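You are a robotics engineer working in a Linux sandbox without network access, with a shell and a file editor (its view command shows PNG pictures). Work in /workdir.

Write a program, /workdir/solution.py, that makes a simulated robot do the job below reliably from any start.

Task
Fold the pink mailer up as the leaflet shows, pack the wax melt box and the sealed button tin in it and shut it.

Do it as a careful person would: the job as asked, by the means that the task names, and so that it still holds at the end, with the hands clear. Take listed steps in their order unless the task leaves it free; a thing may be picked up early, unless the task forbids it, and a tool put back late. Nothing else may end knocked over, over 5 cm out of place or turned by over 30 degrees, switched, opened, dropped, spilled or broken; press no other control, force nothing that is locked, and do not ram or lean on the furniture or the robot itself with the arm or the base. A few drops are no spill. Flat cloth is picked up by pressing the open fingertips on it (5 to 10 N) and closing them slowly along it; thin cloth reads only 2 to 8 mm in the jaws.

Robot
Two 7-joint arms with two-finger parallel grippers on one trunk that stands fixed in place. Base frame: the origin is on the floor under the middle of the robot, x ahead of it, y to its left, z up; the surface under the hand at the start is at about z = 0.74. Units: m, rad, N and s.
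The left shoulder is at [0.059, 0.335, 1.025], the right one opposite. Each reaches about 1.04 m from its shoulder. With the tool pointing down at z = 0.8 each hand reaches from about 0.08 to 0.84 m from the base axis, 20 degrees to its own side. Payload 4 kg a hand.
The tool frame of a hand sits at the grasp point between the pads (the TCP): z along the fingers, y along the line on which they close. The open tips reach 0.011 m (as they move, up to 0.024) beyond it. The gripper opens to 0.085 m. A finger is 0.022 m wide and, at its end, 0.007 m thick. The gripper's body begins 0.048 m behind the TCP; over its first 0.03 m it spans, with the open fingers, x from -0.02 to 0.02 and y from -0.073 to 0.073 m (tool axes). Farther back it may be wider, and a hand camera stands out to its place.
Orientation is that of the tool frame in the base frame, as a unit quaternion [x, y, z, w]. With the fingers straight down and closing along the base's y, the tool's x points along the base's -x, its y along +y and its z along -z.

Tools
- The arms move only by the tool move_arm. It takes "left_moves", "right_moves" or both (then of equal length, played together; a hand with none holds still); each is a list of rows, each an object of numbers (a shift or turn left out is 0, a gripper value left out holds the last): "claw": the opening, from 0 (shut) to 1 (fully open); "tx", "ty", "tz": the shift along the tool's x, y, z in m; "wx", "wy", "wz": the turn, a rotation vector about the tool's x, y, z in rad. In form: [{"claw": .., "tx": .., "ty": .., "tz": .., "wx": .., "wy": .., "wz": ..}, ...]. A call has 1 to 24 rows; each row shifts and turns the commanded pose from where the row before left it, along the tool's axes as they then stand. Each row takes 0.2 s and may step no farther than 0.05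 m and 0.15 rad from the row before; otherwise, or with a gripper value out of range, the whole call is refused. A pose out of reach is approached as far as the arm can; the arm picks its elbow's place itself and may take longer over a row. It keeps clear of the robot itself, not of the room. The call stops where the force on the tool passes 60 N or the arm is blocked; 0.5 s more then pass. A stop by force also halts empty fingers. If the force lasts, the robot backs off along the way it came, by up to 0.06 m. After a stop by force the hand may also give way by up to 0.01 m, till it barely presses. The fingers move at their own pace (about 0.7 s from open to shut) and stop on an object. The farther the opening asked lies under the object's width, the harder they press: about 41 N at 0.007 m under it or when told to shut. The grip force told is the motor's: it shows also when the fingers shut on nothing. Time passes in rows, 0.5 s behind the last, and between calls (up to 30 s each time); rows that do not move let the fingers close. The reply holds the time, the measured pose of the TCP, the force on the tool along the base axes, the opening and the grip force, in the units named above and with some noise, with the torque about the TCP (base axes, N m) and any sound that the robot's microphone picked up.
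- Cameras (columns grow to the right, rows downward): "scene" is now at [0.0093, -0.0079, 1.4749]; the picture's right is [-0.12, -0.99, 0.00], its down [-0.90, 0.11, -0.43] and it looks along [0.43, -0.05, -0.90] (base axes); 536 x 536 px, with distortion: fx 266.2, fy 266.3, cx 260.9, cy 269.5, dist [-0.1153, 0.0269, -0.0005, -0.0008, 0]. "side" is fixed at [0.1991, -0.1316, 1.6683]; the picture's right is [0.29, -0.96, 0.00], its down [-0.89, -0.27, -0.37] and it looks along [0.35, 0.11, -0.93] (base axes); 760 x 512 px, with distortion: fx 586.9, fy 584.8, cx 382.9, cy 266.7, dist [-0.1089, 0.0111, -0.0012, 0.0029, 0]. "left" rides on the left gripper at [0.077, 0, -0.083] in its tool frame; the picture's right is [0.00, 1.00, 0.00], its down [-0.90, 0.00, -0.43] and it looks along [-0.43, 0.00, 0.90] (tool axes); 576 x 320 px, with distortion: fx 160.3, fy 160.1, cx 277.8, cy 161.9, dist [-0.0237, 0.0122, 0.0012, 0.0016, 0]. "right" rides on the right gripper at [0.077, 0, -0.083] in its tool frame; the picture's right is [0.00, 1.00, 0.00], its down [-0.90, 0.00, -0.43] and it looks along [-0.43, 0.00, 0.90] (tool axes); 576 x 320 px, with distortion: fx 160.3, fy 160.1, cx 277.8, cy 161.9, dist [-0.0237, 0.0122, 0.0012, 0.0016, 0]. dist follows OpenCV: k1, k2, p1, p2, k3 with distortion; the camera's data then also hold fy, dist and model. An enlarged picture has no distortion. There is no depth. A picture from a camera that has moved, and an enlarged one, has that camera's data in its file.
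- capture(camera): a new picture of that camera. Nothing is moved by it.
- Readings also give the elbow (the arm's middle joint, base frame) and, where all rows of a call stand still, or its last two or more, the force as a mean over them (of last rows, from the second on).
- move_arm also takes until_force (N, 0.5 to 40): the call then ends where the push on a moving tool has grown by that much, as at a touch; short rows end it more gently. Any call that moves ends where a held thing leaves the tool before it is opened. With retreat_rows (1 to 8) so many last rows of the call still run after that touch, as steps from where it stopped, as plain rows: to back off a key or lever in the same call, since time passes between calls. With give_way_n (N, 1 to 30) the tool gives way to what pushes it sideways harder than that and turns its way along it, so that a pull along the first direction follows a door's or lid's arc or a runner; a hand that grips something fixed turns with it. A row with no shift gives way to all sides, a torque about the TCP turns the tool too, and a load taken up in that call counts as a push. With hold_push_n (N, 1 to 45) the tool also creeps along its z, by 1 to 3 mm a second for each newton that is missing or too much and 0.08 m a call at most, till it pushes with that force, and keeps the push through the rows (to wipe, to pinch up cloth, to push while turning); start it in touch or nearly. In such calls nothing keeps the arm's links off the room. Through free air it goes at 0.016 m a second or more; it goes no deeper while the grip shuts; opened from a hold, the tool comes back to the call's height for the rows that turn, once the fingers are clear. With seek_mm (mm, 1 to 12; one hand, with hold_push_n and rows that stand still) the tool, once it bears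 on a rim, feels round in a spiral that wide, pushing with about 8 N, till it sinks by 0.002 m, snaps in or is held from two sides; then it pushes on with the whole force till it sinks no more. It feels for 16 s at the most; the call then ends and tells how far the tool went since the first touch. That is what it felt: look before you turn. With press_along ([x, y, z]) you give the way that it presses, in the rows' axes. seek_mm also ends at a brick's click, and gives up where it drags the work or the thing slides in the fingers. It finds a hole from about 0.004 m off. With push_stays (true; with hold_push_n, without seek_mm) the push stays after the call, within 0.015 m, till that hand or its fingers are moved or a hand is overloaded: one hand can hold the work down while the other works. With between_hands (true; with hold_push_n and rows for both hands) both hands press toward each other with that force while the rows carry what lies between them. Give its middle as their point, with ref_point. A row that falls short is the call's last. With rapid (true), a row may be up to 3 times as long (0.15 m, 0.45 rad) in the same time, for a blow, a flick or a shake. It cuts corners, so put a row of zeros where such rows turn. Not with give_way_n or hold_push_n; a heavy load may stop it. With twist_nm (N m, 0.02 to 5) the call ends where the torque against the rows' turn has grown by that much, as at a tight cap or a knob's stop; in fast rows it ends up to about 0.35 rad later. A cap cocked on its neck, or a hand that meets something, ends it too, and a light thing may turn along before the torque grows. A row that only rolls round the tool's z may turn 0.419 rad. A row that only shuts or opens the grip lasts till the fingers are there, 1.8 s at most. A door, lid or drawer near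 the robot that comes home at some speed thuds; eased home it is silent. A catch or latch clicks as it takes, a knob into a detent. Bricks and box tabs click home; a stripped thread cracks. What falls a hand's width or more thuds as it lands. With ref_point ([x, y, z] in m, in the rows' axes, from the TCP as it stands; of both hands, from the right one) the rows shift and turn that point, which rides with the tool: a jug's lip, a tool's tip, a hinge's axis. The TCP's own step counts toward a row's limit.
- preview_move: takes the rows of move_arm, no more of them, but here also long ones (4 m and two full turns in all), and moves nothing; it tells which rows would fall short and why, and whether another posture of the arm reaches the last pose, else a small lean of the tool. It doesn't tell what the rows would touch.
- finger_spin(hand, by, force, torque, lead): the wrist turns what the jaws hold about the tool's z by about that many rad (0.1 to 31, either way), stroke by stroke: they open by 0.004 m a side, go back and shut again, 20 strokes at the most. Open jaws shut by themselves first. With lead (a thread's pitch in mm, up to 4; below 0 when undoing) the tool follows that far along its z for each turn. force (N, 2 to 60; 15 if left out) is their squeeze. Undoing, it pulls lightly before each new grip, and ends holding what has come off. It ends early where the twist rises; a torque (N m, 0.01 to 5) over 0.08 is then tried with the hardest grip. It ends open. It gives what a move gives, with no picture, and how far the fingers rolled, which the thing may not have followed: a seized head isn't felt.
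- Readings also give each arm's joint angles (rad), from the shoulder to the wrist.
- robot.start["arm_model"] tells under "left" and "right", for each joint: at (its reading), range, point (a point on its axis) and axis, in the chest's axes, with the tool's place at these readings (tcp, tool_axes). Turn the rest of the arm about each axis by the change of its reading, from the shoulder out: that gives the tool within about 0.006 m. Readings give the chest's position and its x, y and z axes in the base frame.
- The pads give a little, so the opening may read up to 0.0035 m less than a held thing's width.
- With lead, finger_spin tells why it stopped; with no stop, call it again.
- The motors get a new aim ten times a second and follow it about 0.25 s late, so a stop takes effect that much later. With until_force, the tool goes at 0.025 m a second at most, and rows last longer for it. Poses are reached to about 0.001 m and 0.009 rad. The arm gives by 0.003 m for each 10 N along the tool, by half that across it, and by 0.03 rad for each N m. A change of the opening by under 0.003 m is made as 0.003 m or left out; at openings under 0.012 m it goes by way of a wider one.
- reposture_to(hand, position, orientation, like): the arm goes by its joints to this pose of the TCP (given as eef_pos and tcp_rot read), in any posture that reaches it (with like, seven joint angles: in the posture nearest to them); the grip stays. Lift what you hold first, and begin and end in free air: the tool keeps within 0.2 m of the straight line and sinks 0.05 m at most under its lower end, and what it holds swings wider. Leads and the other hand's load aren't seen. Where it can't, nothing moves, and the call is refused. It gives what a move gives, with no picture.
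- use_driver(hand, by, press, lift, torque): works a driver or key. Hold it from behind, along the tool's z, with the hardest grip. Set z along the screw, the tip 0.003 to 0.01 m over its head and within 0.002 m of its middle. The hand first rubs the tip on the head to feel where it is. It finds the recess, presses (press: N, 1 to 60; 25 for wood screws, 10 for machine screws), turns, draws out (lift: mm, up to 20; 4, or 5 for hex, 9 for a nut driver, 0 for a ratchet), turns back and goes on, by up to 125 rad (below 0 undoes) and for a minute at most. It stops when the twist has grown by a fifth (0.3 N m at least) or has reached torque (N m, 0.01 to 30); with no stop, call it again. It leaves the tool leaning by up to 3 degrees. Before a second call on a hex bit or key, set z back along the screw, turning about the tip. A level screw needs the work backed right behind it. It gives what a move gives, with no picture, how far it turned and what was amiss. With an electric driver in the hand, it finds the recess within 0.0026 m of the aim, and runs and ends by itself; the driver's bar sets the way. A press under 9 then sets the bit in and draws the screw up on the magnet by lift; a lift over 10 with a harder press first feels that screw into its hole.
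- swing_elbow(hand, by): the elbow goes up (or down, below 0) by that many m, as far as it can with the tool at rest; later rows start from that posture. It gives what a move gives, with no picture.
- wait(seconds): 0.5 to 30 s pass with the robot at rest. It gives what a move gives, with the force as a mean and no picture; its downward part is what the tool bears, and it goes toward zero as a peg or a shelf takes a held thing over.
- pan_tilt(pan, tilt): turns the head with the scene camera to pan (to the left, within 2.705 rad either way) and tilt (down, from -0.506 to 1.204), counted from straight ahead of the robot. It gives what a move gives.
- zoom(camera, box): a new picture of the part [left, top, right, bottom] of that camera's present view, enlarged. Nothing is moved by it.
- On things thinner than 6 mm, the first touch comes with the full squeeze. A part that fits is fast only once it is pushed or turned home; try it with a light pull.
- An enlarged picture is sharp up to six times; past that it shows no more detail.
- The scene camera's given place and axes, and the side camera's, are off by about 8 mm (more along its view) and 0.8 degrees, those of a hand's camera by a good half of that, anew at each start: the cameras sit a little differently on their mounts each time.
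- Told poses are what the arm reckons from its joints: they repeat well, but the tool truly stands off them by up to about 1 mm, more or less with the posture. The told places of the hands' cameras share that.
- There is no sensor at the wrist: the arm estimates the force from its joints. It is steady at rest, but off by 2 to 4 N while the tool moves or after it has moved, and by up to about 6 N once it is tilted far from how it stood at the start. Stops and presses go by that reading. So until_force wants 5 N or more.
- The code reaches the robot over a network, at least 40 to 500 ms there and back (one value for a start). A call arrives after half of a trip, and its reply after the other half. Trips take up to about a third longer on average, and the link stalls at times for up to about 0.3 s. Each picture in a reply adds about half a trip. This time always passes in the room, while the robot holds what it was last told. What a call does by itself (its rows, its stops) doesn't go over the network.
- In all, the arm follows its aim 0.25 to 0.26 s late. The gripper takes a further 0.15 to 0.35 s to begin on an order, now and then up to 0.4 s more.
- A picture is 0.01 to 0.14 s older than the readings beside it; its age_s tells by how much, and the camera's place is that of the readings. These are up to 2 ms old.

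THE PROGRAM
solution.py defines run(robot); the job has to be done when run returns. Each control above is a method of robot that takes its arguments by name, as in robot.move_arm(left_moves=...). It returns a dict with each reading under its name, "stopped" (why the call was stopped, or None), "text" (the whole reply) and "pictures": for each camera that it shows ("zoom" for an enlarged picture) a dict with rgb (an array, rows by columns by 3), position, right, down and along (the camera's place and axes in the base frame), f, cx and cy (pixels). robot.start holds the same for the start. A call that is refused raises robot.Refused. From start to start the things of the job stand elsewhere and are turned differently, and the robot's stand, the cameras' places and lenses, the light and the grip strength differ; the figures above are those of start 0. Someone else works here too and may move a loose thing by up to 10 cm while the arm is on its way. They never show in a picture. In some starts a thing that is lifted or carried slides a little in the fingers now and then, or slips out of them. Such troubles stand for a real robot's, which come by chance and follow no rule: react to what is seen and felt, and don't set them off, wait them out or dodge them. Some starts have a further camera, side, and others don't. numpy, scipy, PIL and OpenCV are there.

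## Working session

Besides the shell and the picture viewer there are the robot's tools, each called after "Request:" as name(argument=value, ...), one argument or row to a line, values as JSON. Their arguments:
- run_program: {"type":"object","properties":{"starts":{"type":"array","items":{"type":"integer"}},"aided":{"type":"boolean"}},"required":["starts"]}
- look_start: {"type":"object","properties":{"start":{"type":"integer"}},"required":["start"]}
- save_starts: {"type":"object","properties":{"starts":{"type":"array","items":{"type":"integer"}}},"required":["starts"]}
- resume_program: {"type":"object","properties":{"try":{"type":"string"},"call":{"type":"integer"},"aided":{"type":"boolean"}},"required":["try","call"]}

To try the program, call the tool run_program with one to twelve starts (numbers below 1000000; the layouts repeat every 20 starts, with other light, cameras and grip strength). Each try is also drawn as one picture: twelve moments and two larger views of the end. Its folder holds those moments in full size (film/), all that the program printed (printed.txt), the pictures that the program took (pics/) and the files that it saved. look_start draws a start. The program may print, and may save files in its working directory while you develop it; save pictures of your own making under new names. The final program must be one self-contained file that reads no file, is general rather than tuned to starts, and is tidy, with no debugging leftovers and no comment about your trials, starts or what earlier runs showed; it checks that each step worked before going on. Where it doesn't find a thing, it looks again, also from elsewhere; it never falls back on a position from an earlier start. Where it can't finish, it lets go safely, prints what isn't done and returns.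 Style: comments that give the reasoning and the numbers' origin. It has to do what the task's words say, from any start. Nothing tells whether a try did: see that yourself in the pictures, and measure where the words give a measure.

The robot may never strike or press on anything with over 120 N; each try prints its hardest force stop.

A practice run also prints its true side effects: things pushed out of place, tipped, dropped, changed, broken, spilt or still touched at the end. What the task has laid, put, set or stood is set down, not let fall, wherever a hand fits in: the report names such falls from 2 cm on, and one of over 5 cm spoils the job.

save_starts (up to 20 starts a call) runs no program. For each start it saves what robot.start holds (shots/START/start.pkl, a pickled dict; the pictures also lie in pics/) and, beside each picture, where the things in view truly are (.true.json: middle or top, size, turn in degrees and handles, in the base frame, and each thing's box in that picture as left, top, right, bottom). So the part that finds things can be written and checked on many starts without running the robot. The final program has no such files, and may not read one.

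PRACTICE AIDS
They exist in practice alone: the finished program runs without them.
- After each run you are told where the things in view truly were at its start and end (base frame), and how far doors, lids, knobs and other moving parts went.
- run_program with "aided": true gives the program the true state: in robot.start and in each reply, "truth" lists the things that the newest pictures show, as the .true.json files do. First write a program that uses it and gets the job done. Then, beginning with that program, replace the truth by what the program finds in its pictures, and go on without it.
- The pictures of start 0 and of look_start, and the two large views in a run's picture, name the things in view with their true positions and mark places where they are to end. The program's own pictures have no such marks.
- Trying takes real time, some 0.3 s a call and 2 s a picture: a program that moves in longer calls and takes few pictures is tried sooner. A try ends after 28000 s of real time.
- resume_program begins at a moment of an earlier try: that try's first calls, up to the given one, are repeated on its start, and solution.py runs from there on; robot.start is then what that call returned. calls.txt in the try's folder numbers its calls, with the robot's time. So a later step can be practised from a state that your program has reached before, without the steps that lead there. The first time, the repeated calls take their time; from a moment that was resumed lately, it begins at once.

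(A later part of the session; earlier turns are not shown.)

```bash
cd /workdir && ls dev runs | head -100 && cat dev/core.py
```

```text
dev:
cam.py
col.py
core.py
e1.py
geo.py
ik.py
lib0.py
m_scene.png
mk.sh
mont.py
p.sh
rect.png
rect.py
rep.py
s_back.pkl
s_ears.pkl
s_flap.pkl
s_pack.pkl
s_steady.pkl
s_wings.pkl
scan.py
steps.py
summ.py
t0.py
t1.py
t2.py
top.py
v.png
v1.py
v2.py
v3.py
vis.py

runs:
002_start0
003_start0
004_start0
005_start0
006_start0
007_start0
008_start0
009_start0
010_start0
011_start0
012_start0
013_start0
014_start0
015_start0
016_start0
017_start0
018_start0
019_start0
020_start0
021_start0
022_start0
023_start0
024_start0
025_start0
026_start14
026_start3
026_start6
027_start14
027_start3
027_start6
028_start0
029_start0
030_start0
031_start0
032_start0
033_start12
033_start16
033_start18
033_start3
033_start4
033_start9
import numpy as np, cv2
from scipy.spatial.transform import Rotation as Rot
np.set_printoptions(precision=1,suppress=True,linewidth=200)
HANDS=('left','right'); OTHER={'left':'right','right':'left'}; SIGN={'left':-1,'right':1}
def sin(d): return np.sin(np.radians(d))
def cos(d): return np.cos(np.radians(d))
def rv(v): return Rot.from_rotvec(v).as_matrix()
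def Rx(d): return rv([np.radians(d),0,0])
def Ry(d): return rv([0,np.radians(d),0])
def Rz(d): return rv([0,0,np.radians(d)])
def span(a,b,step): return np.linspace(a,b,max(1,int(np.ceil(abs(b-a)/step)))+1)[1:]
def tipext(w): return 11+np.sqrt(57.5**2-(w/2-5.6)**2)-44
def down(az): return Rz(az)@np.diag([1.,-1,-1])
def T(R=np.eye(3),p=(0,0,0)):
    M=np.eye(4); M[:3,:3]=R; M[:3,3]=p; return M
def about(R,p): return T(R,np.asarray(p,float)-R@p)
inv=np.linalg.inv
def tool(p,R,off=(0,0,0),w=0):
    """TCP pose with the fingertips' midpoint (+off, tool axes) at p"""
    return T(R,np.asarray(p,float)-R@(np.array([0,0,tipext(w)])+off))
MX=np.diag([-1.,1,1,1]); MY=np.diag([1.,-1,1,1])
def mirror(M,s): return M if s>0 else MX@M@MY
def chart(M,h):
    z=M[:3,2]; v=np.array([z[1],-z[0],0]); v*=np.arctan2(np.hypot(*v[:2]),-z[2])/max(np.hypot(*v[:2]),1e-9); R=rv(-v)@M[:3,:3]
    lo=135 if h=='left' else -135
    return np.array([*M[:3,3],*np.degrees(v[:2]),(np.degrees(np.arctan2(R[1,0],R[0,0]))-lo)%360+lo])
def unchart(c): return T(rv(np.radians([c[3],c[4],0]))@down(c[5]),c[:3])
STATE=None
class Bot:
    def __init__(s,robot):
        s.r=robot; s.last=robot.start; s.truth={}; s.upd(robot.start); s.F=np.eye(4)
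        s.cmd={h:s.meas(h) for h in HANDS}; s.w={h:s.last[h+'_opening']*1000 for h in HANDS}; s.n=0; s.watch=True; s.states={}; s.sim=type(robot).__name__=='Rep'
        if STATE and not s.sim: s.n,cmd,s.w,F=STATE; s.cmd={h:np.array(v) for h,v in cmd.items()}; s.F=np.array(F)
    def keep(s):
        s.states[s.n]=(s.n,{h:v.tolist() for h,v in s.cmd.items()},{h:v if v is None else float(v) for h,v in s.w.items()},s.F.tolist())
        if not s.sim: open('states.txt','w').write(repr(s.states))
    def wait(s,t): s.last=s.r.wait(seconds=t); s.n+=1; s.keep()
    def upd(s,r):
        s.fresh=[]
        for t in r.get('truth') or []:
            k=t['name'].replace('pink mailer ',''); s.truth[k]=t; s.fresh.append(k)
    def meas(s,h): return T(Rot.from_quat(s.last[h+'_tcp_rot']).as_matrix(),np.array(s.last[h+'_eef_pos'])*1000)
    def at(s,h): return inv(s.F)@s.meas(h)
    def aim(s,h): return inv(s.F)@s.cmd[h]
    def tip(s,h,off=(0,0,0)): return (s.at(h)@np.r_[np.array([0,0,tipext(s.last[h+'_opening']*1000)])+off,1])[:3]
    def force(s,h): return s.F[:3,:3].T@np.array(s.last[h+'_ft_force'])
    def go(s,paths,step=45,turn=8.4,grip={},tail=0,**kw):
        paths={h:[s.F@M for M in (p if isinstance(p,list) else [p])] for h,p in paths.items()}
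        N=max(map(len,paths.values())); pick=lambda p,i:p[min(i,len(p)-1)] if isinstance(p,list) else p
        way=[{h:(pick(p,i),pick(grip.get(h),i)) for h,p in paths.items()} for i in range(N)]
        way+=[way[-1]]*tail
        while way:
            rows={h:[] for h in paths}; cur={h:s.cmd[h] for h in paths}; src=[]; w={h:s.w[h] for h in paths}
            for i,tg in enumerate(way):
                A={h:chart(cur[h],h) for h in paths}; D={h:chart(tg[h][0],h)-A[h] for h in paths}
                n=max(1,*(int(np.ceil(max(np.linalg.norm(d[:3])/step,(np.hypot(*d[3:5])+abs(d[5]))/turn)-1e-6)) for d in D.values()))
                for k in range(min(n,24-len(src))):
                    src.append(i+(k==n-1))
                    for h in paths:
                        M=unchart(A[h]+D[h]*(k+1)/n); E=inv(cur[h])@M; cur[h]=M
                        row=dict(zip(('tx','ty','tz','wx','wy','wz'),map(float,np.round((*E[:3,3]/1000,*Rot.from_matrix(E[:3,:3]).as_rotvec()),8))))
                        if tg[h][1] is not None and tg[h][1]!=w[h]: w[h]=tg[h][1]; row['claw']=float(np.clip(w[h]/85,0,1))
                        rows[h].append(row)
                if len(src)==24: break
            r=s.last=s.r.move_arm(**{h+'_moves':rows[h] for h in rows},**kw); s.n+=1; s.w.update(w)
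            extra=[l for l in r['text'].split('\n') if l and not l.startswith(('time_s','left_','right_','left joints allow','right joints allow','chest','head','stopped in'))]
            if extra: print('  >>',' | '.join(extra)[:300])
            for h in paths: s.cmd[h]=s.meas(h) if (r['stopped'] or 'hold_push_n' in kw) else cur[h]
            if r['stopped']:
                if 'as much as was asked' not in r['stopped']: print('  STOP',r['stopped'][:110])
                if 'left the tool' not in r['stopped']: break
                k=int(r['stopped'].split('row ')[1].split()[0]); way=way[([0]+src)[k-1]:]
                for h in paths: s.w[h]=None
            else: way=way[src[-1]:]
        s.keep(); return r
    def grip(s,**k): return s.go({h:s.aim(h) for h in k},grip=k)
    def press(s,h,n):
        return s.go({h:s.aim(h)},hold_push_n=n,push_stays=True,tail=3,press_along=[float(v) for v in -s.cmd[h][2,:3]])
    def unpress(s,h,up=40):
        M=T(p=(0,0,up))@s.at(h)
        for _ in range(4):
            s.cmd[h]=s.meas(h); s.go({h:M},step=15); s.cmd[h]=s.meas(h)
            if abs(s.at(h)[2,3]-M[2,3])<8: break
    def rep(s,tag='',hs=HANDS):
        print(f"[{s.n} {s.last['time_s']:.0f}s] {tag}",*(f"{h[0]}:{ns(s.tip(h))} e{ns(s.at(h)[:3,3]-s.aim(h)[:3,3])} F{ns(s.force(h))} w{s.last[h+'_opening']*1000:.1f}" for h in hs))
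        if (type(s.r).__name__=='Rep'): s.upd(s.r.reply(True)); s.r.report(); (s.r.snap() if s.r.pics else 0)
        elif s.watch: s.look()
    def look(s,cam='side',name=None,fit=False):
        r=s.r.capture(camera=cam); s.n+=1; s.upd(r)
        m=s.truth['pink mailer']
        if fit:
            piv={'front wall':(0,-52.6),'back wall':(0,52.6),'left outer wall':(-93.3,0),'right outer wall':(93.3,0)}
            for n,k in(('left',-1),('right',1)):
                if n+' outer wall' in s.fresh and abs(s.truth[n+' outer wall']['now'])<5: piv[n+' wall top']=(k*158.3,0); piv[n+' inner wall']=(k*165,0)
            A=np.array([(0,0)]+[v for k,v in piv.items() if k in s.fresh],float); B=np.array([m['centre'][:2]]+[s.truth[k]['pivot'][:2] for k in piv if k in s.fresh])*1000
            a=A-A.mean(0);c=B-B.mean(0); th=np.degrees(np.arctan2((a[:,0]*c[:,1]-a[:,1]*c[:,0]).sum()+3000*sin(m['yaw']),(a*c).sum()+3000*cos(m['yaw'])))
            s.F=T(Rz(th),[*(B.mean(0)-Rz(th)[:2,:2]@A.mean(0)),740])
        s.keep()
        if not s.sim: print('  M',ns((inv(s.F)@[*np.array(m['centre'])*1000,1])[:3]),m['yaw'],m.get('tilt') or '',*[short(k)+'=%.0f'%s.truth[k]['now'] for k in sorted(s.fresh) if abs(s.truth[k].get('now',0))>1.5])
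def ns(v): return '('+','.join('%.1f'%x if abs(x)<9.95 else '%.0f'%x for x in v)+')'
def short(k): return k.replace('right ','R').replace('left ','L').replace('wall top','top').replace(' wall','').replace('front ear','fe').replace('back ear','be').replace('lid wing','wing').replace('tuck ','')
```

```bash
cd /workdir && cat dev/steps.py
```

```text
HZ=1.35
def drag(b,G):
    """slide the blank to the frame G (base axes)"""
    D=inv(b.F)@G; a=np.degrees(np.arctan2(D[1,0],D[0,0])); yaw=np.degrees(np.arctan2(b.F[1,0],b.F[0,0]))
    def at(h,z): return tool([190*SIGN[h],0,z],down(-90-45*SIGN[h]))
    def mv(D,M): return D@M
    b.go({h:[at(h,150),at(h,30),at(h,9)] for h in HANDS},grip={h:0 for h in HANDS})
    b.go({h:at(h,-1) for h in HANDS},step=5); b.rep('pressed')
    b.go({h:[mv(T(Rz(a*u),D[:3,3]*u),at(h,-1)) for u in span(0,1,1/max(abs(a)/5,np.linalg.norm(D[:3,3])/12,1))] for h in HANDS}); b.rep('dragged')
    b.go({h:[mv(D,at(h,20)),mv(D,at(h,150))] for h in HANDS})
def front_wall(b,X=30):
    RL=Rx(-20)@down(90); R=down(-90); RB=down(180)
    def rim(a,pre): return np.array([X,-52.6-(65-pre)*cos(a),HZ+(65-pre)*sin(a)])
    def edge(a,pre,dz=0): return tool(rim(a,pre)+[0,-6.5,-2.2+dz],RB)
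    def face(a,r=53): return tool([X,-52.6-r*cos(a)-HZ*sin(a),HZ+r*sin(a)-HZ*cos(a)],Rx(np.interp(a,[90,140],[0,15]))@R,(-11,0,0))
    b.go({'left':[tool([-10,12,200],down(0),w=85),tool([-10,12,60],RL,w=85),tool([-10,12,9],RL,w=85)],'right':[T(p=(100,-30,0))@edge(0,-6,200),edge(0,-6,50),edge(0,-6,10)]},grip={'left':85,'right':0})
    b.go({'left':tool([-12,5,-16],RL,w=85),'right':edge(0,-6,-1.5)},step=6)
    b.go({'left':T(p=(b.force('left')-[0,4,35])*.55)@b.aim('left')},step=8); b.rep('hold')
    b.go({'right':edge(0,7,-.7)},step=4)
    b.go({'right':[edge(a,7) for a in span(0,60,3)]}); b.rep('lifted',('right',))
    if b.truth.get('front wall',{}).get('now',90)<30: return False
    b.go({'right':[tool([X,-128,52],RB),tool([X,-128,52],R),tool([X,-128,22],R),tool(rim(35,0),R,(-11,0,-14))]+[tool(rim(a,0),R,(-11,0,-14)) for a in span(35,80,15)]})
    b.go({'right':[face(a) for a in (90,*span(90,140,8))]},step=10,tail=8); b.rep('over')
    b.go({'right':[face(100),T(p=(0,-50,20))@face(90),T(p=(100,-50,150))@face(90)]},step=25)
    b.go({'left':[tool([-10,12,9],RL,w=85),tool([-10,12,120],RL,w=85)]},step=20); b.rep('done',()); return True
def wall_pose(s,x=-30,lean=25):
    """holder's pinch on the front wall"""
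    return mirror(T(Ry(-lean)@down(180),[x,-52.6,52]),s)
def take_wall(b,s,rest=75):
    h=OTHER['right' if s>0 else 'left']; P=wall_pose(s)
    Q=about(Rx((90-rest)*.7),[0,-52.6,HZ])@P
    b.go({h:[Q@T(p=(0,0,-90)),Q@T(p=(0,0,-45)),Q]},grip={h:50})
    b.grip(**{h:0}); b.go({h:P}); b.rep('wall held',(h,))
def back_wall(b,tilt=18,lay=-50,top=150,out=25):
    P=wall_pose(1)
    def see(f): return about(Ry(-f),[-110,0,0])
    def roll(d): return about(Rx(d),[0,-52.6,HZ])
    W=T(Ry(90)@down(90),[104,172,HZ])
    def lid(a,l): return about(Rx(a),[0,52.6,HZ])@about(Rx(l),[0,117.6,HZ])
    W0=see(tilt)@W
    b.go({'right':[tool([250,50,220],down(180)),tool([250,172,200],Ry(30)@down(90)),W0@T(p=(0,0,-75))]},grip={'right':50})
    b.go({'left':see(tilt)@roll(8)@P},turn=4); b.rep('see-saw')
    b.go({'right':W0},step=20); b.grip(right=0)
    A=span(0,top,8); f=np.interp(A,[0,48],[tilt,0]); l=np.interp(A,[0,56,top],[0,0,lay]); d=np.interp(A,[0,48,90,top],[8,0,0,out])
    L=[see(f[i])@roll(d[i])@P for i in range(len(A))]; Rr=[see(f[i])@lid(A[i],l[i])@W for i in range(len(A))]
    for i,j in((0,len(A)),):
        b.go({'left':L[i:j],'right':Rr[i:j]},step=20); b.rep(A[j-1])
    E=b.aim('right')
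    for d in(8,14,20):
        b.go({'right':T(p=(0,-.3*d,-.95*d))@E},step=4); b.rep(d)
        if b.force('right')[2]>27: break
    b.wait(10); b.rep('held')
    b.go({'right':E}); b.grip(right=25)
    A=span(top,94,10); u=np.linspace(0,1,len(A)+1)[1:]
    b.go({'left':[roll(out*(1-v))@P for v in u],'right':[lid(a,lay*(1-.5*v))@W for a,v in zip(A,u)]})
    b.grip(right=55); b.go({'right':b.aim('right')@T(p=(0,0,-80))}); b.rep('released')
def side(s): return 'right' if s>0 else 'left'
def lean(l): return Ry(l)@down(-90)
def ears(b,s):
    h=side(s)
    def P(x,y,z=15,yaw=0): return mirror(tool([x+4,y,z],Rz(yaw)@lean(50)),s)
    b.go({h:[P(200,97,90),P(170,97,25),P(118,97)]},grip={h:0})
    b.go({h:[P(*v) for v in((122,72),(122,52),(112,36),(100,24),(88,21,15,-10),(70,24,15,-20),(53,34,15,-25))]},step=12,tail=2); b.rep('ear',(h,))
    b.go({h:[P(75,15,15,-10),P(120,10,20),P(170,0,30),P(170,-76,25),P(122,-76)]})
    b.go({h:[P(*v) for v in((122,-52),(112,-36),(100,-24),(91,-21.6),(58,-22.5))]},step=12,tail=2); b.rep('ear',(h,))
    b.go({h:[P(120,-15,20),P(190,0,60)]})
    b.rep('ears',())
def swap(b,s):
    """the hand of side -s takes the wall from the hand of side s"""
    h=side(-s); o=side(s); P=wall_pose(s)
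    b.go({h:[mirror(T(Ry(-40)@down(180),[-150,-52.6,170]),s)]},grip={h:50})
    b.go({h:[P@T(p=(0,0,-60)),P]}); b.grip(**{h:0}); b.grip(**{o:50})
    b.go({o:[b.aim(o)@T(p=(0,0,-60)),mirror(T(Ry(40)@down(0),[150,-52.6,170]),s)]}); b.rep('swapped')
def nudge(b,s):
    h=side(s)
    def P(x,y,z=36): return mirror(tool([x,y,z],Ry(75)@down(180)),s)
    b.go({h:[P(190,95,50),P(70,95)]},grip={h:0}); b.go({h:P(70,61)},step=10,tail=3)
    b.go({h:[P(70,85),P(190,85,50)]}); b.rep('nudged',())
def strip(a,t1,t2,r):
    """point on the outer face of the inner wall"""
    d=lambda q:np.array([cos(q),0,sin(q)])
    return np.array([93.3,0,HZ])+65*d(a)+6.7*d(a+t1)+r*d(a+t1+t2)+HZ*d(a+t1+t2-90)
def side_wall(b,s,tilt=14,w=44):
    h=side(s); o=side(-s); m=lambda M:mirror(M,s); P=m(b.aim(o))
    def see(f): return m(about(Ry(-f),[-100,0,0])@P)
    def up(p,l=55,w=0,off=0): # upper finger's pad edge at p
        R=lean(l); return m(tool(p,R,(0,w/2+off,0),w))
    b.go({h:up([280,0,60])},grip={h:0})
    b.go({h:up([260,0,24]),o:see(tilt)}); b.go({h:up([198,0,24])})
    A=span(0,64,8); f=np.interp(A,[0,24],[tilt,0])
    path=[up(strip(a,.34*a,.26*a,42)+[0,0,0],off=6.2) for a in A]
    b.go({h:[up([200,0,38])]+path[2:],o:[see(tilt/2),see(0)]},step=20)
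    b.go({h:up(strip(64,22,17,36),55,w,6.2)},grip={h:w},tail=3)
    def jaw(l,z,w=w,x=95.5): return m(tool([x,0,z],lean(l),(0,-w/2,0),w))
    b.go({h:[jaw(55,54,x=108),jaw(50,54)]},step=10)
    b.go({h:[jaw(l,z) for l,z in((35,52),(20,48))]},step=10,turn=5)
    b.go({h:[jaw(l,z) for l,z in((5,40),(0,31))]},step=10,turn=5)
    for v in(36,28,20,13):
        b.go({h:jaw(0,30,v)},grip={h:v},tail=2)
    b.go({h:jaw(0,30,9.4,94.7)},grip={h:7},tail=3); b.wait(1); b.rep('squeezed',(h,))
    b.go({h:jaw(0,14,9.4,94.7)},step=3); b.rep('down',(h,)); b.go({h:jaw(0,21,9.4,94.7)},step=6)
    b.grip(**{h:30}); b.go({h:T(p=(0,0,90))@b.aim(h)}); b.rep('side done',())
def let_go(b,s):
    o=side(-s); b.grip(**{o:50}); b.go({o:[b.aim(o)@T(p=(0,0,-60)),mirror(T(Ry(-25)@down(180),[-150,-52.6,190]),s)]})
def pack(b,h,name,x,width):
    t=b.truth[name]; c=(inv(b.F)@[*np.array(t['centre'])*1000,1])[:3]; yaw=t['yaw']-np.degrees(np.arctan2(b.F[1,0],b.F[0,0]))
    if 'tin' in name: az=-90
    else: az=(yaw+180-20)%180-180+20+(0 if h=='left' else -40)
    def P(p,z,az,w=width): return tool([p[0],p[1],z],down(az),w=w)
    b.go({h:[P((SIGN[h]*220,-40),250,-90),P(c,250,az),P(c,50,az),P(c,6,az)]},grip={h:width+25}); b.grip(**{h:width-3}); b.rep('took',(h,))
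    b.go({h:[P(c,60,az),P(c,250,az),P((SIGN[h]*200,-30),250,-90),P((x,-15),150,-90),P((x,4),80,-90),P((x,4),20,-90)]}); b.go({h:P((x,4),8.7,-90)},step=5); b.rep('set',(h,))
    b.grip(**{h:width+6})
    if 'wax' in name:
        b.go({h:[P((x,4),32,-90),P((x+32,4),32,-90,0)]},grip={h:[width+6,0]},tail=4); b.go({h:[P((x+32,4),12,-90,0),P((x+5,4),12,-90,0),P((x+15,4),12,-90,0)]},step=10); x+=15
    b.go({h:[P((x,4),60,-90),P((x,-10),130,-90),P((SIGN[h]*220,-40),200,-90)]}); b.rep('packed',())
def lidf(l,f=None):
    """frame of the flat blank's lid (or flap), carried to where it stands"""
    M=about(Rx(90),[0,52.6,HZ])@about(Rx(l),[0,117.6,HZ])
    return M if f is None else M@about(Rx(f),[0,218.9,HZ])
def flap(b,l=-27,top=110):
    W=T(Ry(90)@down(90),[74,246,HZ]); h='right'
    b.go({h:[T(p=(130,0,0))@lidf(l,0)@W,T(p=(70,0,0))@lidf(l,0)@W,lidf(l,0)@W]},grip={h:70}); b.grip(right=0); b.rep('flap held',(h,))
    b.go({h:[lidf(l,f)@W for f in span(0,top,8)]},tail=2); b.rep('flap',(h,))
    b.go({h:[lidf(l,f)@W for f in span(top,62,8)]}); b.grip(right=30); b.go({h:T(p=(110,0,0))@b.aim(h)}); b.rep('flap done',())
def wing(b,s,l=-27,w=42):
    h=side(s)
    def P(x,g,w=w): return mirror(lidf(l)@tool([x,177,HZ+g],Ry(90)@down(90),(0,-w/2,0),w),s) # front pad's face g before the lid
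    b.go({h:[P(190,-30),P(120,-30)]},grip={h:w})
    b.go({h:[P(120,5),P(114,22),P(102,37),P(85,39),P(50,37)]},step=12); b.rep('wing',(h,))
    b.go({h:P(48,5.5,7)},grip={h:7},tail=4); b.rep('wing',(h,))
    b.go({h:P(48,40,55)},grip={h:55},tail=2); b.go({h:P(190,40,55)}); b.rep('wing done',())
def steady(b,s,n=30):
    h=side(s)
    def P(z,x=89.5): return mirror(tool([x,0,z],Ry(84)@down(180),(-11,0,0),w=70),s)
    b.go({h:[P(130,190),P(90),P(74)]},grip={h:70}); b.go({h:P(67.5-n/1.9)},step=5); b.rep('steady',(h,))
def shut(b,l0=-27,w=48,X=15):
    h='right'; R=Ry(20)@down(180)
    def on(l,f,r): return (lidf(l,f)@[X,218.9+r,0,1])[:3]
    def B(l,f,r,tilt=0): return tool(on(l,f,r),Rx(tilt)@R,(-11,-w/2,0),w)
    def V(l,f,r):
        k=HZ*np.tan(np.radians(f/2)); a=-(r+k)*cos(f)+np.sqrt(w*w-((r+k)*sin(f))**2)-k; d=on(l,0,-a)-on(l,f,r)
        return B(l,f,r,np.degrees(np.arctan2(d[2],d[1])))
    def A(l,a,dz=0,w=72,tilt=0): return tool(on(l,0,-a)+[0,0,dz],Rx(tilt)@R,(-11,w/2,0),w)
    S=T(p=(0,12,0))@B(l0,57,30)
    b.go({h:[T(p=(160,-100,50))@S,T(p=(160,0,40))@S,T(p=(0,10,30))@S,S]},grip={h:w}); b.rep('behind',(h,))
    b.go({h:[B(l,f,r) for l,f,r in np.linspace((l0,57,30),(34,72,33),12)]}); b.rep('lid',(h,))
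    b.go({h:[V(*v) for v in np.linspace((38,74,34),(47,122,37),10)]}); b.rep('flap in',(h,))
    b.go({h:[V(l,122,37) for l in span(47,66,3)]}); b.rep('tip in',(h,))
    b.go({h:A(66,50,tilt=12)},grip={h:72},tail=3); b.rep('open',(h,))
    b.go({h:[A(l,a,tilt=t) for l,a,t in np.linspace((68,50,12),(90,44,0),8)]}); b.rep('down',(h,))
    b.go({h:A(90,44,-7)},step=4); b.rep('press',(h,))
    b.go({h:[A(90,44,10),A(90,44,100)]},step=15); b.rep('up',(h,))
```

```bash
cd /workdir && cat dev/vis.py && cat dev/e1.py && cat dev/mk.sh dev/p.sh
```

```text
from scipy.optimize import least_squares
TABLE=740.
HZ=1.35
def _panels():
    def rect(x,y0,y1): return [(-x,y0),(x,y0),(x,y1),(-x,y1)]
    P={'base':(None,(0,0),(0,0),rect(93.3,-52.6,52.6)),
       'front':('base',(0,-52.6),(-1,0),[(-90,-52.6),(-90,-117.5),(-11,-117.5),(-8,-109.5),(0,-106.5),(8,-109.5),(11,-117.5),(90,-117.5),(90,-52.6)]),
       'back':('base',(0,52.6),(1,0),rect(90,52.6,117.6)),
       'lid':('back',(0,117.6),(1,0),rect(82,117.6,218.9)),
       'flap':('lid',(0,218.9),(1,0),[(-76.5,218.9),(76.5,218.9),(76.5,258),(72,269),(60,277),(-60,277),(-72,269),(-76.5,258)])}
    ear=np.array([(89.9,55.8),(133,55.8),(137,59),(137,100),(113,114),(89.9,115.5)])
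    for h,s in SIGN.items():
        for name,parent,x,outline in(('front ear','front',89.9,ear*(1,-1)),('back ear','back',89.9,ear),
            ('outer','base',93.3,[(93.3,-53),(158.3,-53),(158.3,53),(93.3,53)]),('top',h+' outer',158.3,[(158.3,-49),(165,-49),(165,49),(158.3,49)]),
            ('inner',h+' top',165,[(165,-49),(227,-46.5),(227,-38),(230,-35),(230,-19),(227,-16),(227,16),(230,19),(230,35),(227,38),(227,46.5),(165,49)]),('wing','lid',82,[(82,120),(100,125),(114,135),(136,163),(136,192),(82,212)])):
            P[f'{h} {name}']=(parent,(s*x,0),(0,-s),np.array(outline)*(s,1))
    return P
PANELS=_panels()
def panel_frames(angles):
    """Where each panel of the flat blank has been carried to by the folds."""
    F={None:np.eye(4)}
    for name,(parent,pivot,axis,_) in PANELS.items():
        F[name]=F[parent]@about(rv(np.radians(angles.get(name,0))*np.array([*axis,0])),[*pivot,HZ])
    return F
def apply(M,P): return np.asarray(P)@M[:3,:3].T+M[:3,3]
def frame(x,y,yaw): return T(Rz(yaw),(x,y,TABLE))
def pose_of(F): return np.array([F[0,3],F[1,3],np.degrees(np.arctan2(F[1,0],F[0,0]))])
def outlines(angles,z=HZ):
    F=panel_frames(angles)
    return [apply(F[n],np.c_[p[3],np.full(len(p[3]),z)]) for n,p in PANELS.items()]
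def resample(poly,step):
    """points along a closed polygon and the direction of the side each lies on"""
    pts=[];dirs=[]
    for a,b in zip(poly,np.roll(poly,-1,0)):
        L=np.linalg.norm(b-a); n=max(1,round(L/step)); pts.append(a+(b-a)*((np.arange(n)+.5)/n)[:,None]); dirs.append(np.tile((b-a)/L,(n,1)))
    return np.vstack(pts),np.vstack(dirs)
def sample(im,uv):
    uv=np.asarray(uv,np.float32); flat=uv.reshape(-1,2); n=len(flat); flat=np.pad(flat,((0,-n%1024+1024*(n==0)),(0,0))).reshape(-1,1024,2)
    return cv2.remap(im,flat[...,0],flat[...,1],cv2.INTER_LINEAR).ravel()[:n].reshape(uv.shape[:-1])
class View:
    def __init__(s,pic,offset):
        s.offset=offset; s.origin=np.array(pic['position'])*1000; s.axes=np.array([pic['right'],pic['down'],pic['along']])
        s.f=np.array([pic['f'],pic.get('fy',pic['f'])]); s.c=np.array([pic['cx'],pic['cy']])-.5; s.dist=pic.get('dist',np.zeros(5))
        rgb=cv2.GaussianBlur(pic['rgb'].astype(np.float32),(0,0),.8)+4; s.rgb=pic['rgb']
        s.u=np.log(rgb[...,0]/rgb[...,1]); s.v=np.log(rgb[...,2]/rgb[...,1]); s.lit=rgb.max(-1)>55
        s.pink=(s.lit&(s.u>.14)&(s.v>-.16)&(s.v<.2)).astype(np.float32)
        s.table=(s.lit&(s.u<-.02)&(s.u>-.33)&(s.v>-.06)&(s.v<.28)).astype(np.float32)
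        s.vote=s.pink-s.table
    def project(s,P):
        d=((P-s.origin)@s.axes.T-s.offset[:3])@rv(np.radians(s.offset[3:]))
        xy=np.clip(d[...,:2]/np.maximum(d[...,2:],1),-3,3); x,y=xy[...,0],xy[...,1]; r2=x*x+y*y; k1,k2,p1,p2,_=s.dist; g=1+k1*r2+k2*r2*r2
        return np.stack([x*g+2*p1*x*y+p2*(r2+2*x*x),y*g+p1*(r2+2*y*y)+2*p2*x*y],-1)*s.f+s.c
    def silhouette(s,F,angles):
        m=np.zeros(s.u.shape,np.uint8)
        for z in(0,2*HZ):
            for poly in outlines(angles,z): cv2.fillPoly(m,[np.round(s.project(apply(F,densify(poly)))*16).astype(np.int32)],1,shift=4)
        return m.astype(np.float32)
    def edges(s,F,angles,reach):
        """Model points on the silhouette (mailer frame), the pink-to-table edge found next to each, and its normal."""
        low,along=(np.vstack(a) for a in zip(*(resample(p,5) for p in outlines(angles,0)))); high=np.vstack([resample(p,5)[0] for p in outlines(angles,2*HZ)])
        uv=s.project(apply(F,low)); t=s.project(apply(F,low+along))-uv; n=t[:,::-1]*(1,-1)/np.maximum(np.linalg.norm(t,axis=1,keepdims=True),1e-6)
        m=s.silhouette(F,angles); n*=np.where(sample(m,uv+3*n)>sample(m,uv-3*n),-1,1)[:,None]
        uv2=s.project(apply(F,high)); outer=(((uv2-uv)*n).sum(1)>0)[:,None]; P=np.where(outer,high,low); uv=np.where(outer,uv2,uv)
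        ok=(sample(m,uv+2*n)+sample(m,uv+5*n)<.1)&(sample(m,uv-2*n)>.9); P,uv,n=P[ok],uv[ok],n[ok]
        d=np.arange(-reach-3,reach+3.1,.5); line=uv[:,None]+d[:,None]*n[:,None]; u=sample(s.u,line)
        inside,outside=u[:,:-13],u[:,13:]; mid=(inside+outside)/2; a,b=u[:,6:-7]-mid,u[:,7:-6]-mid
        good=(sample(s.pink,line)[:,:-13]>.9)&(sample(s.table,line)[:,13:]>.9)&(a>0)&(b<=0)
        at=d[6:-7]+.5*a/np.maximum(a-b,1e-6); k=np.where(good,np.abs(at),99).argmin(1); i=np.arange(len(k)); ok=good[i,k]
        return P[ok],(uv+at[i,k][:,None]*n)[ok],n[ok]
def densify(poly): return np.vstack([np.linspace(a,b,4,endpoint=False) for a,b in zip(poly,np.roll(poly,-1,0))])
def search(view,pose,angles,reach,turn,step=10):
    """the pose near the given one that lays most of the model on pink"""
    pts=np.vstack([.88*resample(p,30)[0]+.12*p.mean(0) for p in outlines(angles)])
    g=np.arange(-reach,reach+1,step); shifts=np.stack([*np.meshgrid(g,g),np.zeros((len(g),)*2)],-1).reshape(-1,1,3); best=(-2,None)
    for a in np.arange(-turn,turn+.1,step*.4):
        score=sample(view.vote,view.project(apply(frame(*pose[:2],pose[2]+a),pts)+shifts)).mean(1); k=score.argmax()
        if score[k]>best[0]: best=(score[k],pose+[*shifts[k,0,:2],a])
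    return best
def fit(views,pose,angles,calibrate=(),reaches=(8,4,2)):
    for reach in reaches:
        found=[v.edges(frame(*pose),angles,reach) for v in views]; start=pose
        def residuals(x):
            for o,q in zip(calibrate,x[3:].reshape(-1,6)): o[:]=q
            r=np.concatenate([((v.project(apply(frame(*x[:3]),P))-uv)*n).sum(1) for v,(P,uv,n) in zip(views,found)])
            return np.r_[r/(1+(r/(reach/3))**2)**.25,(x[:3]-start)/10,(x[3:].reshape(-1,6)/[5,5,5,.5,.5,.5]).ravel()]
        sol=least_squares(residuals,np.concatenate([pose,*calibrate]),x_scale='jac',max_nfev=20); r=residuals(sol.x); pose=sol.x[:3]
    n=sum(len(f[0]) for f in found); J=sol.jac
    return pose,n,np.sqrt((r[:n]**2).mean()) if n else 9,np.sqrt(np.diag(np.linalg.inv(J.T@J)))[:3]
import pickle
def run(robot):
    b=Bot(robot); b.watch=False; D=[]
    def shot(tag,cam,box=None):
        r=robot.capture(camera=cam) if box is None else robot.zoom(camera=cam,box=box); b.upd(r); D.append((tag,cam,{k:v for k,v in r.items()})); pickle.dump(D,open('data.pkl','wb'))
    for h in HANDS:
        try: b.last=robot.reposture_to(hand=h,position=[.43,-.3*SIGN[h],1.02],orientation=[0,1,0,0],like=[-.45,.45,-.9,1.6,.4,1.25,2.6])
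        except robot.Refused as e: print('refused',e)
        print(h,b.last[h+'_joint angles'],b.last[h+'_eef_pos'],b.last['time_s'],b.last['stopped']); b.cmd[h]=b.meas(h)
    robot.pan_tilt(pan=0,tilt=1.1)
    b.F=T(Rz(-90),[430,0,740]); home={h:tool([SIGN[h]*380,-60,270],down(-90)) for h in HANDS}
    b.go(home,grip={h:0 for h in HANDS}); shot('scene','scene'); shot('zoom','scene',[130,110,400,380])
    c=np.array(b.truth['pink mailer']['centre'])*1000; o=np.array([-c[1],c[0]-430,0])
    for h in HANDS:
        s=SIGN[h]
        for k,M in enumerate((tool([110,60,200],down(-90)),tool([-20,20,180],down(180)))):
            b.go({h:T(p=o)@mirror(M,s)}); shot(f'view{k}',h)
        b.go({h:home[h]})
    for h,name,w in(('left','wax melt box',36),('right','sealed button tin',48)):
        for rep in range(2):
            shot('pre','scene'); t=b.truth[name]; c=(inv(b.F)@[*np.array(t['centre'])*1000,1])[:3]; yaw=t['yaw']+90
            az=-90 if 'tin' in name else (yaw+180)%180-180
            def P(p,z,az=az): return tool([p[0],p[1],z],down(az),w=w)
            b.go({h:[P(c,250),P(c,130)]},grip={h:w+30}); shot('hover130',h); b.go({h:P(c,45)}); shot('hover45',h)
            c2=(inv(b.F)@[*np.array(b.truth[name]['centre'])*1000,1])[:3]
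            if np.linalg.norm(c2-c)>3: print('MOVED',name,c,c2); c=c2; b.go({h:P(c,45)})
            b.go({h:P(c,5)}); b.grip(**{h:w-(3 if rep else 6)}); print(name,rep,b.last[h+'_opening'],b.last[h+'_finger_force'])
            b.go({h:[P(c,35),P(c+[SIGN[h]*30,-100,0],35),P(c+[SIGN[h]*30,-100,0],90),P(c,90),P(c,20)]}); print('  carried',b.last[h+'_opening'],b.last[h+'_finger_force'])
            b.go({h:P(c,5)},step=5); b.grip(**{h:w+20}); b.go({h:[P(c,250),home[h]]})
    shot('end','scene')
# mk.sh [RUN CALL]: solution.py from the dev parts, with the state of that moment for a resumed try
cd /workdir; cat dev/core.py dev/steps.py dev/e1.py > solution.py
if [ -n "$1" ]; then python3 - "$1" "$2" <<'P'
import sys,glob
S=eval(open(sorted(glob.glob(f'runs/{sys.argv[1]}*'))[0]+'/states.txt').read())
s=open('solution.py').read().replace('STATE=None','STATE='+repr(S[int(sys.argv[2])])); open('solution.py','w').write(s)
P
fi
# p.sh RUN : compact view of a try's prints
sed -e "s/'//g; s/ wall//g; s/  */ /g; s/\[ /[/g; s/ \]/]/g; s/: /:/g; s/ ear/E/g; s/^ mailer/  M/" /workdir/runs/$1*/printed.txt
```

View /workdir/start0/pics/000_scene.png

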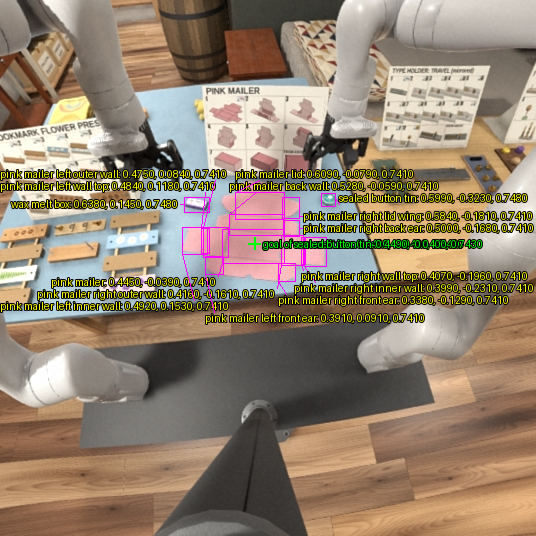

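```bash
cd /workdir && ls runs/032_start0 runs/032_start0/film runs/033_start3 runs/033_start3/pics | head -120; cat dev/scan.py; cat dev/ik.py
```

```text
runs/032_start0:
calls.txt
film
film.png
pics
printed.txt
solution.py
states.txt

runs/032_start0/film:
00_212s.png
01_224s.png
02_250s.png
03_264s.png
04_275s.png
05_308s.png
06_324s.png
07_365s.png
08_384s.png
09_405s.png
10_453s.png
11_454s.png

runs/033_start3:
calls.txt
data.pkl
film
film.png
pics
printed.txt
solution.py
states.txt

runs/033_start3/pics:
000_left.json
000_left.png
000_right.json
000_right.png
000_scene.json
000_scene.png
000_side.json
000_side.png
006_scene.json
006_scene.png
007_zoom.json
007_zoom.png
009_left.json
009_left.png
012_left.json
012_left.png
016_right.json
016_right.png
018_right.json
018_right.png
021_scene.json
021_scene.png
023_left.json
023_left.png
025_left.json
025_left.png
034_scene.json
034_scene.png
036_left.json
036_left.png
038_left.json
038_left.png
047_scene.json
047_scene.png
049_right.json
049_right.png
051_right.json
051_right.png
060_scene.json
060_scene.png
062_right.json
062_right.png
064_right.json
064_right.png
073_scene.json
073_scene.png
import sys,io,contextlib; sys.path.insert(0,'dev')
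from ik import Arm
for f in('core','steps'): exec(open(f'dev/{f}.py').read())
class Fake:
    def __init__(s):
        s.M={h:T(np.diag([-1.,1,-1]),[.43,-.3*SIGN[h],1.02]) for h in HANDS}; s.arm={h:Arm(h) for h in HANDS}
        for h in HANDS: s.arm[h].track(s.M[h][:3,3],s.M[h][:3,:3],30); s.arm[h].note()
        s.start=s.reply()
    def reply(s):
        r=dict(stopped=None,text='',time_s=0)
        for h in HANDS: r.update({h+'_eef_pos':s.M[h][:3,3],h+'_tcp_rot':Rot.from_matrix(s.M[h][:3,:3]).as_quat(),h+'_ft_force':[0,0,30],h+'_opening':.01})
        return r
    def move_arm(s,**k):
        for h in HANDS:
            for r in k.get(h+'_moves',[]):
                s.M[h]=s.M[h]@T(rv([r['wx'],r['wy'],r['wz']]),[r['tx'],r['ty'],r['tz']]); s.arm[h].track(s.M[h][:3,3],s.M[h][:3,:3],3)
        return s.reply()
    def wait(s,**k): return s.reply()
Bot.rep=lambda *a,**k:None; Bot.keep=lambda s:None
seq=eval(sys.argv[1])
for x,y in eval(sys.argv[2]):
    r=Fake(); b=Bot(r); b.F=T(Rz(-90),[x,y,740]); o=[]
    for st in seq:
        eval(st); n=[h[0]+v for h in HANDS if (v:=r.arm[h].note())]
        if n: o.append(st.replace('(b','(').replace('(,','(')+':'+','.join(n))
    print(x,y,*o)
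import numpy as np, pickle
from scipy.spatial.transform import Rotation as Rot
S=pickle.load(open('/workdir/shots/0/start.pkl','rb'))
def rod(a,t):
    K=np.array([[0,-a[2],a[1]],[a[2],0,-a[0]],[-a[1],a[0],0]]); return np.eye(3)+np.sin(t)*K+(1-np.cos(t))*K@K
class Arm:
    def __init__(s,h):
        m=S['arm_model'][h]; s.at=np.array(m['at']); s.lim=np.array(m['range']); s.pt=np.array(m['point'])+[0,0,1.025]; s.ax=np.array(m['axis']); s.ax/=np.linalg.norm(s.ax,axis=1)[:,None]
        s.tcp=np.array(m['tcp'])+[0,0,1.025]; s.R=np.array(m['tool_axes']).T; s.q=s.at.copy(); s.lo=s.q.copy(); s.hi=s.q.copy(); s.err=0
    def fk(s,q):
        R=np.eye(3);t=np.zeros(3);A=[];Pp=[]
        for i in range(7):
            A.append(R@s.ax[i]);Pp.append(R@s.pt[i]+t); r=rod(s.ax[i],q[i]-s.at[i]); t=t+R@(s.pt[i]-r@s.pt[i]); R=R@r
        return R@s.tcp+t,R@s.R,np.array(A),np.array(Pp)
    def track(s,p,R,n=4):
        for _ in range(n):
            p0,R0,A,Pp=s.fk(s.q); e=np.r_[p-p0,.3*Rot.from_matrix(R@R0.T).as_rotvec()]; J=np.vstack([np.cross(A,p0-Pp).T,.3*A.T])
            Ji=J.T@np.linalg.inv(J@J.T+1e-4*np.eye(6)); u=(s.q-s.lim.mean(1))/(np.ptp(s.lim,axis=1)/2)
            g=-.3*u**9; g[2]+=.05*(-.9-s.q[2])
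            s.q=np.clip(s.q+np.clip(Ji@e+(np.eye(7)-Ji@J)@g,-.3,.3),s.lim[:,0],s.lim[:,1])
        s.err=max(s.err,np.linalg.norm(e)); s.lo=np.minimum(s.lo,s.q); s.hi=np.maximum(s.hi,s.q)
    def note(s):
        o=''.join(f' j{i+1}={v:.2f}' for i in range(7) for v,l in((s.lo[i],s.lim[i,0]),(s.hi[i],s.lim[i,1])) if abs(v-l)<.2)+(f' ERR{s.err*1000:.0f}' if s.err>.004 else '')
        s.lo=s.q.copy(); s.hi=s.q.copy(); s.err=0; return o
```

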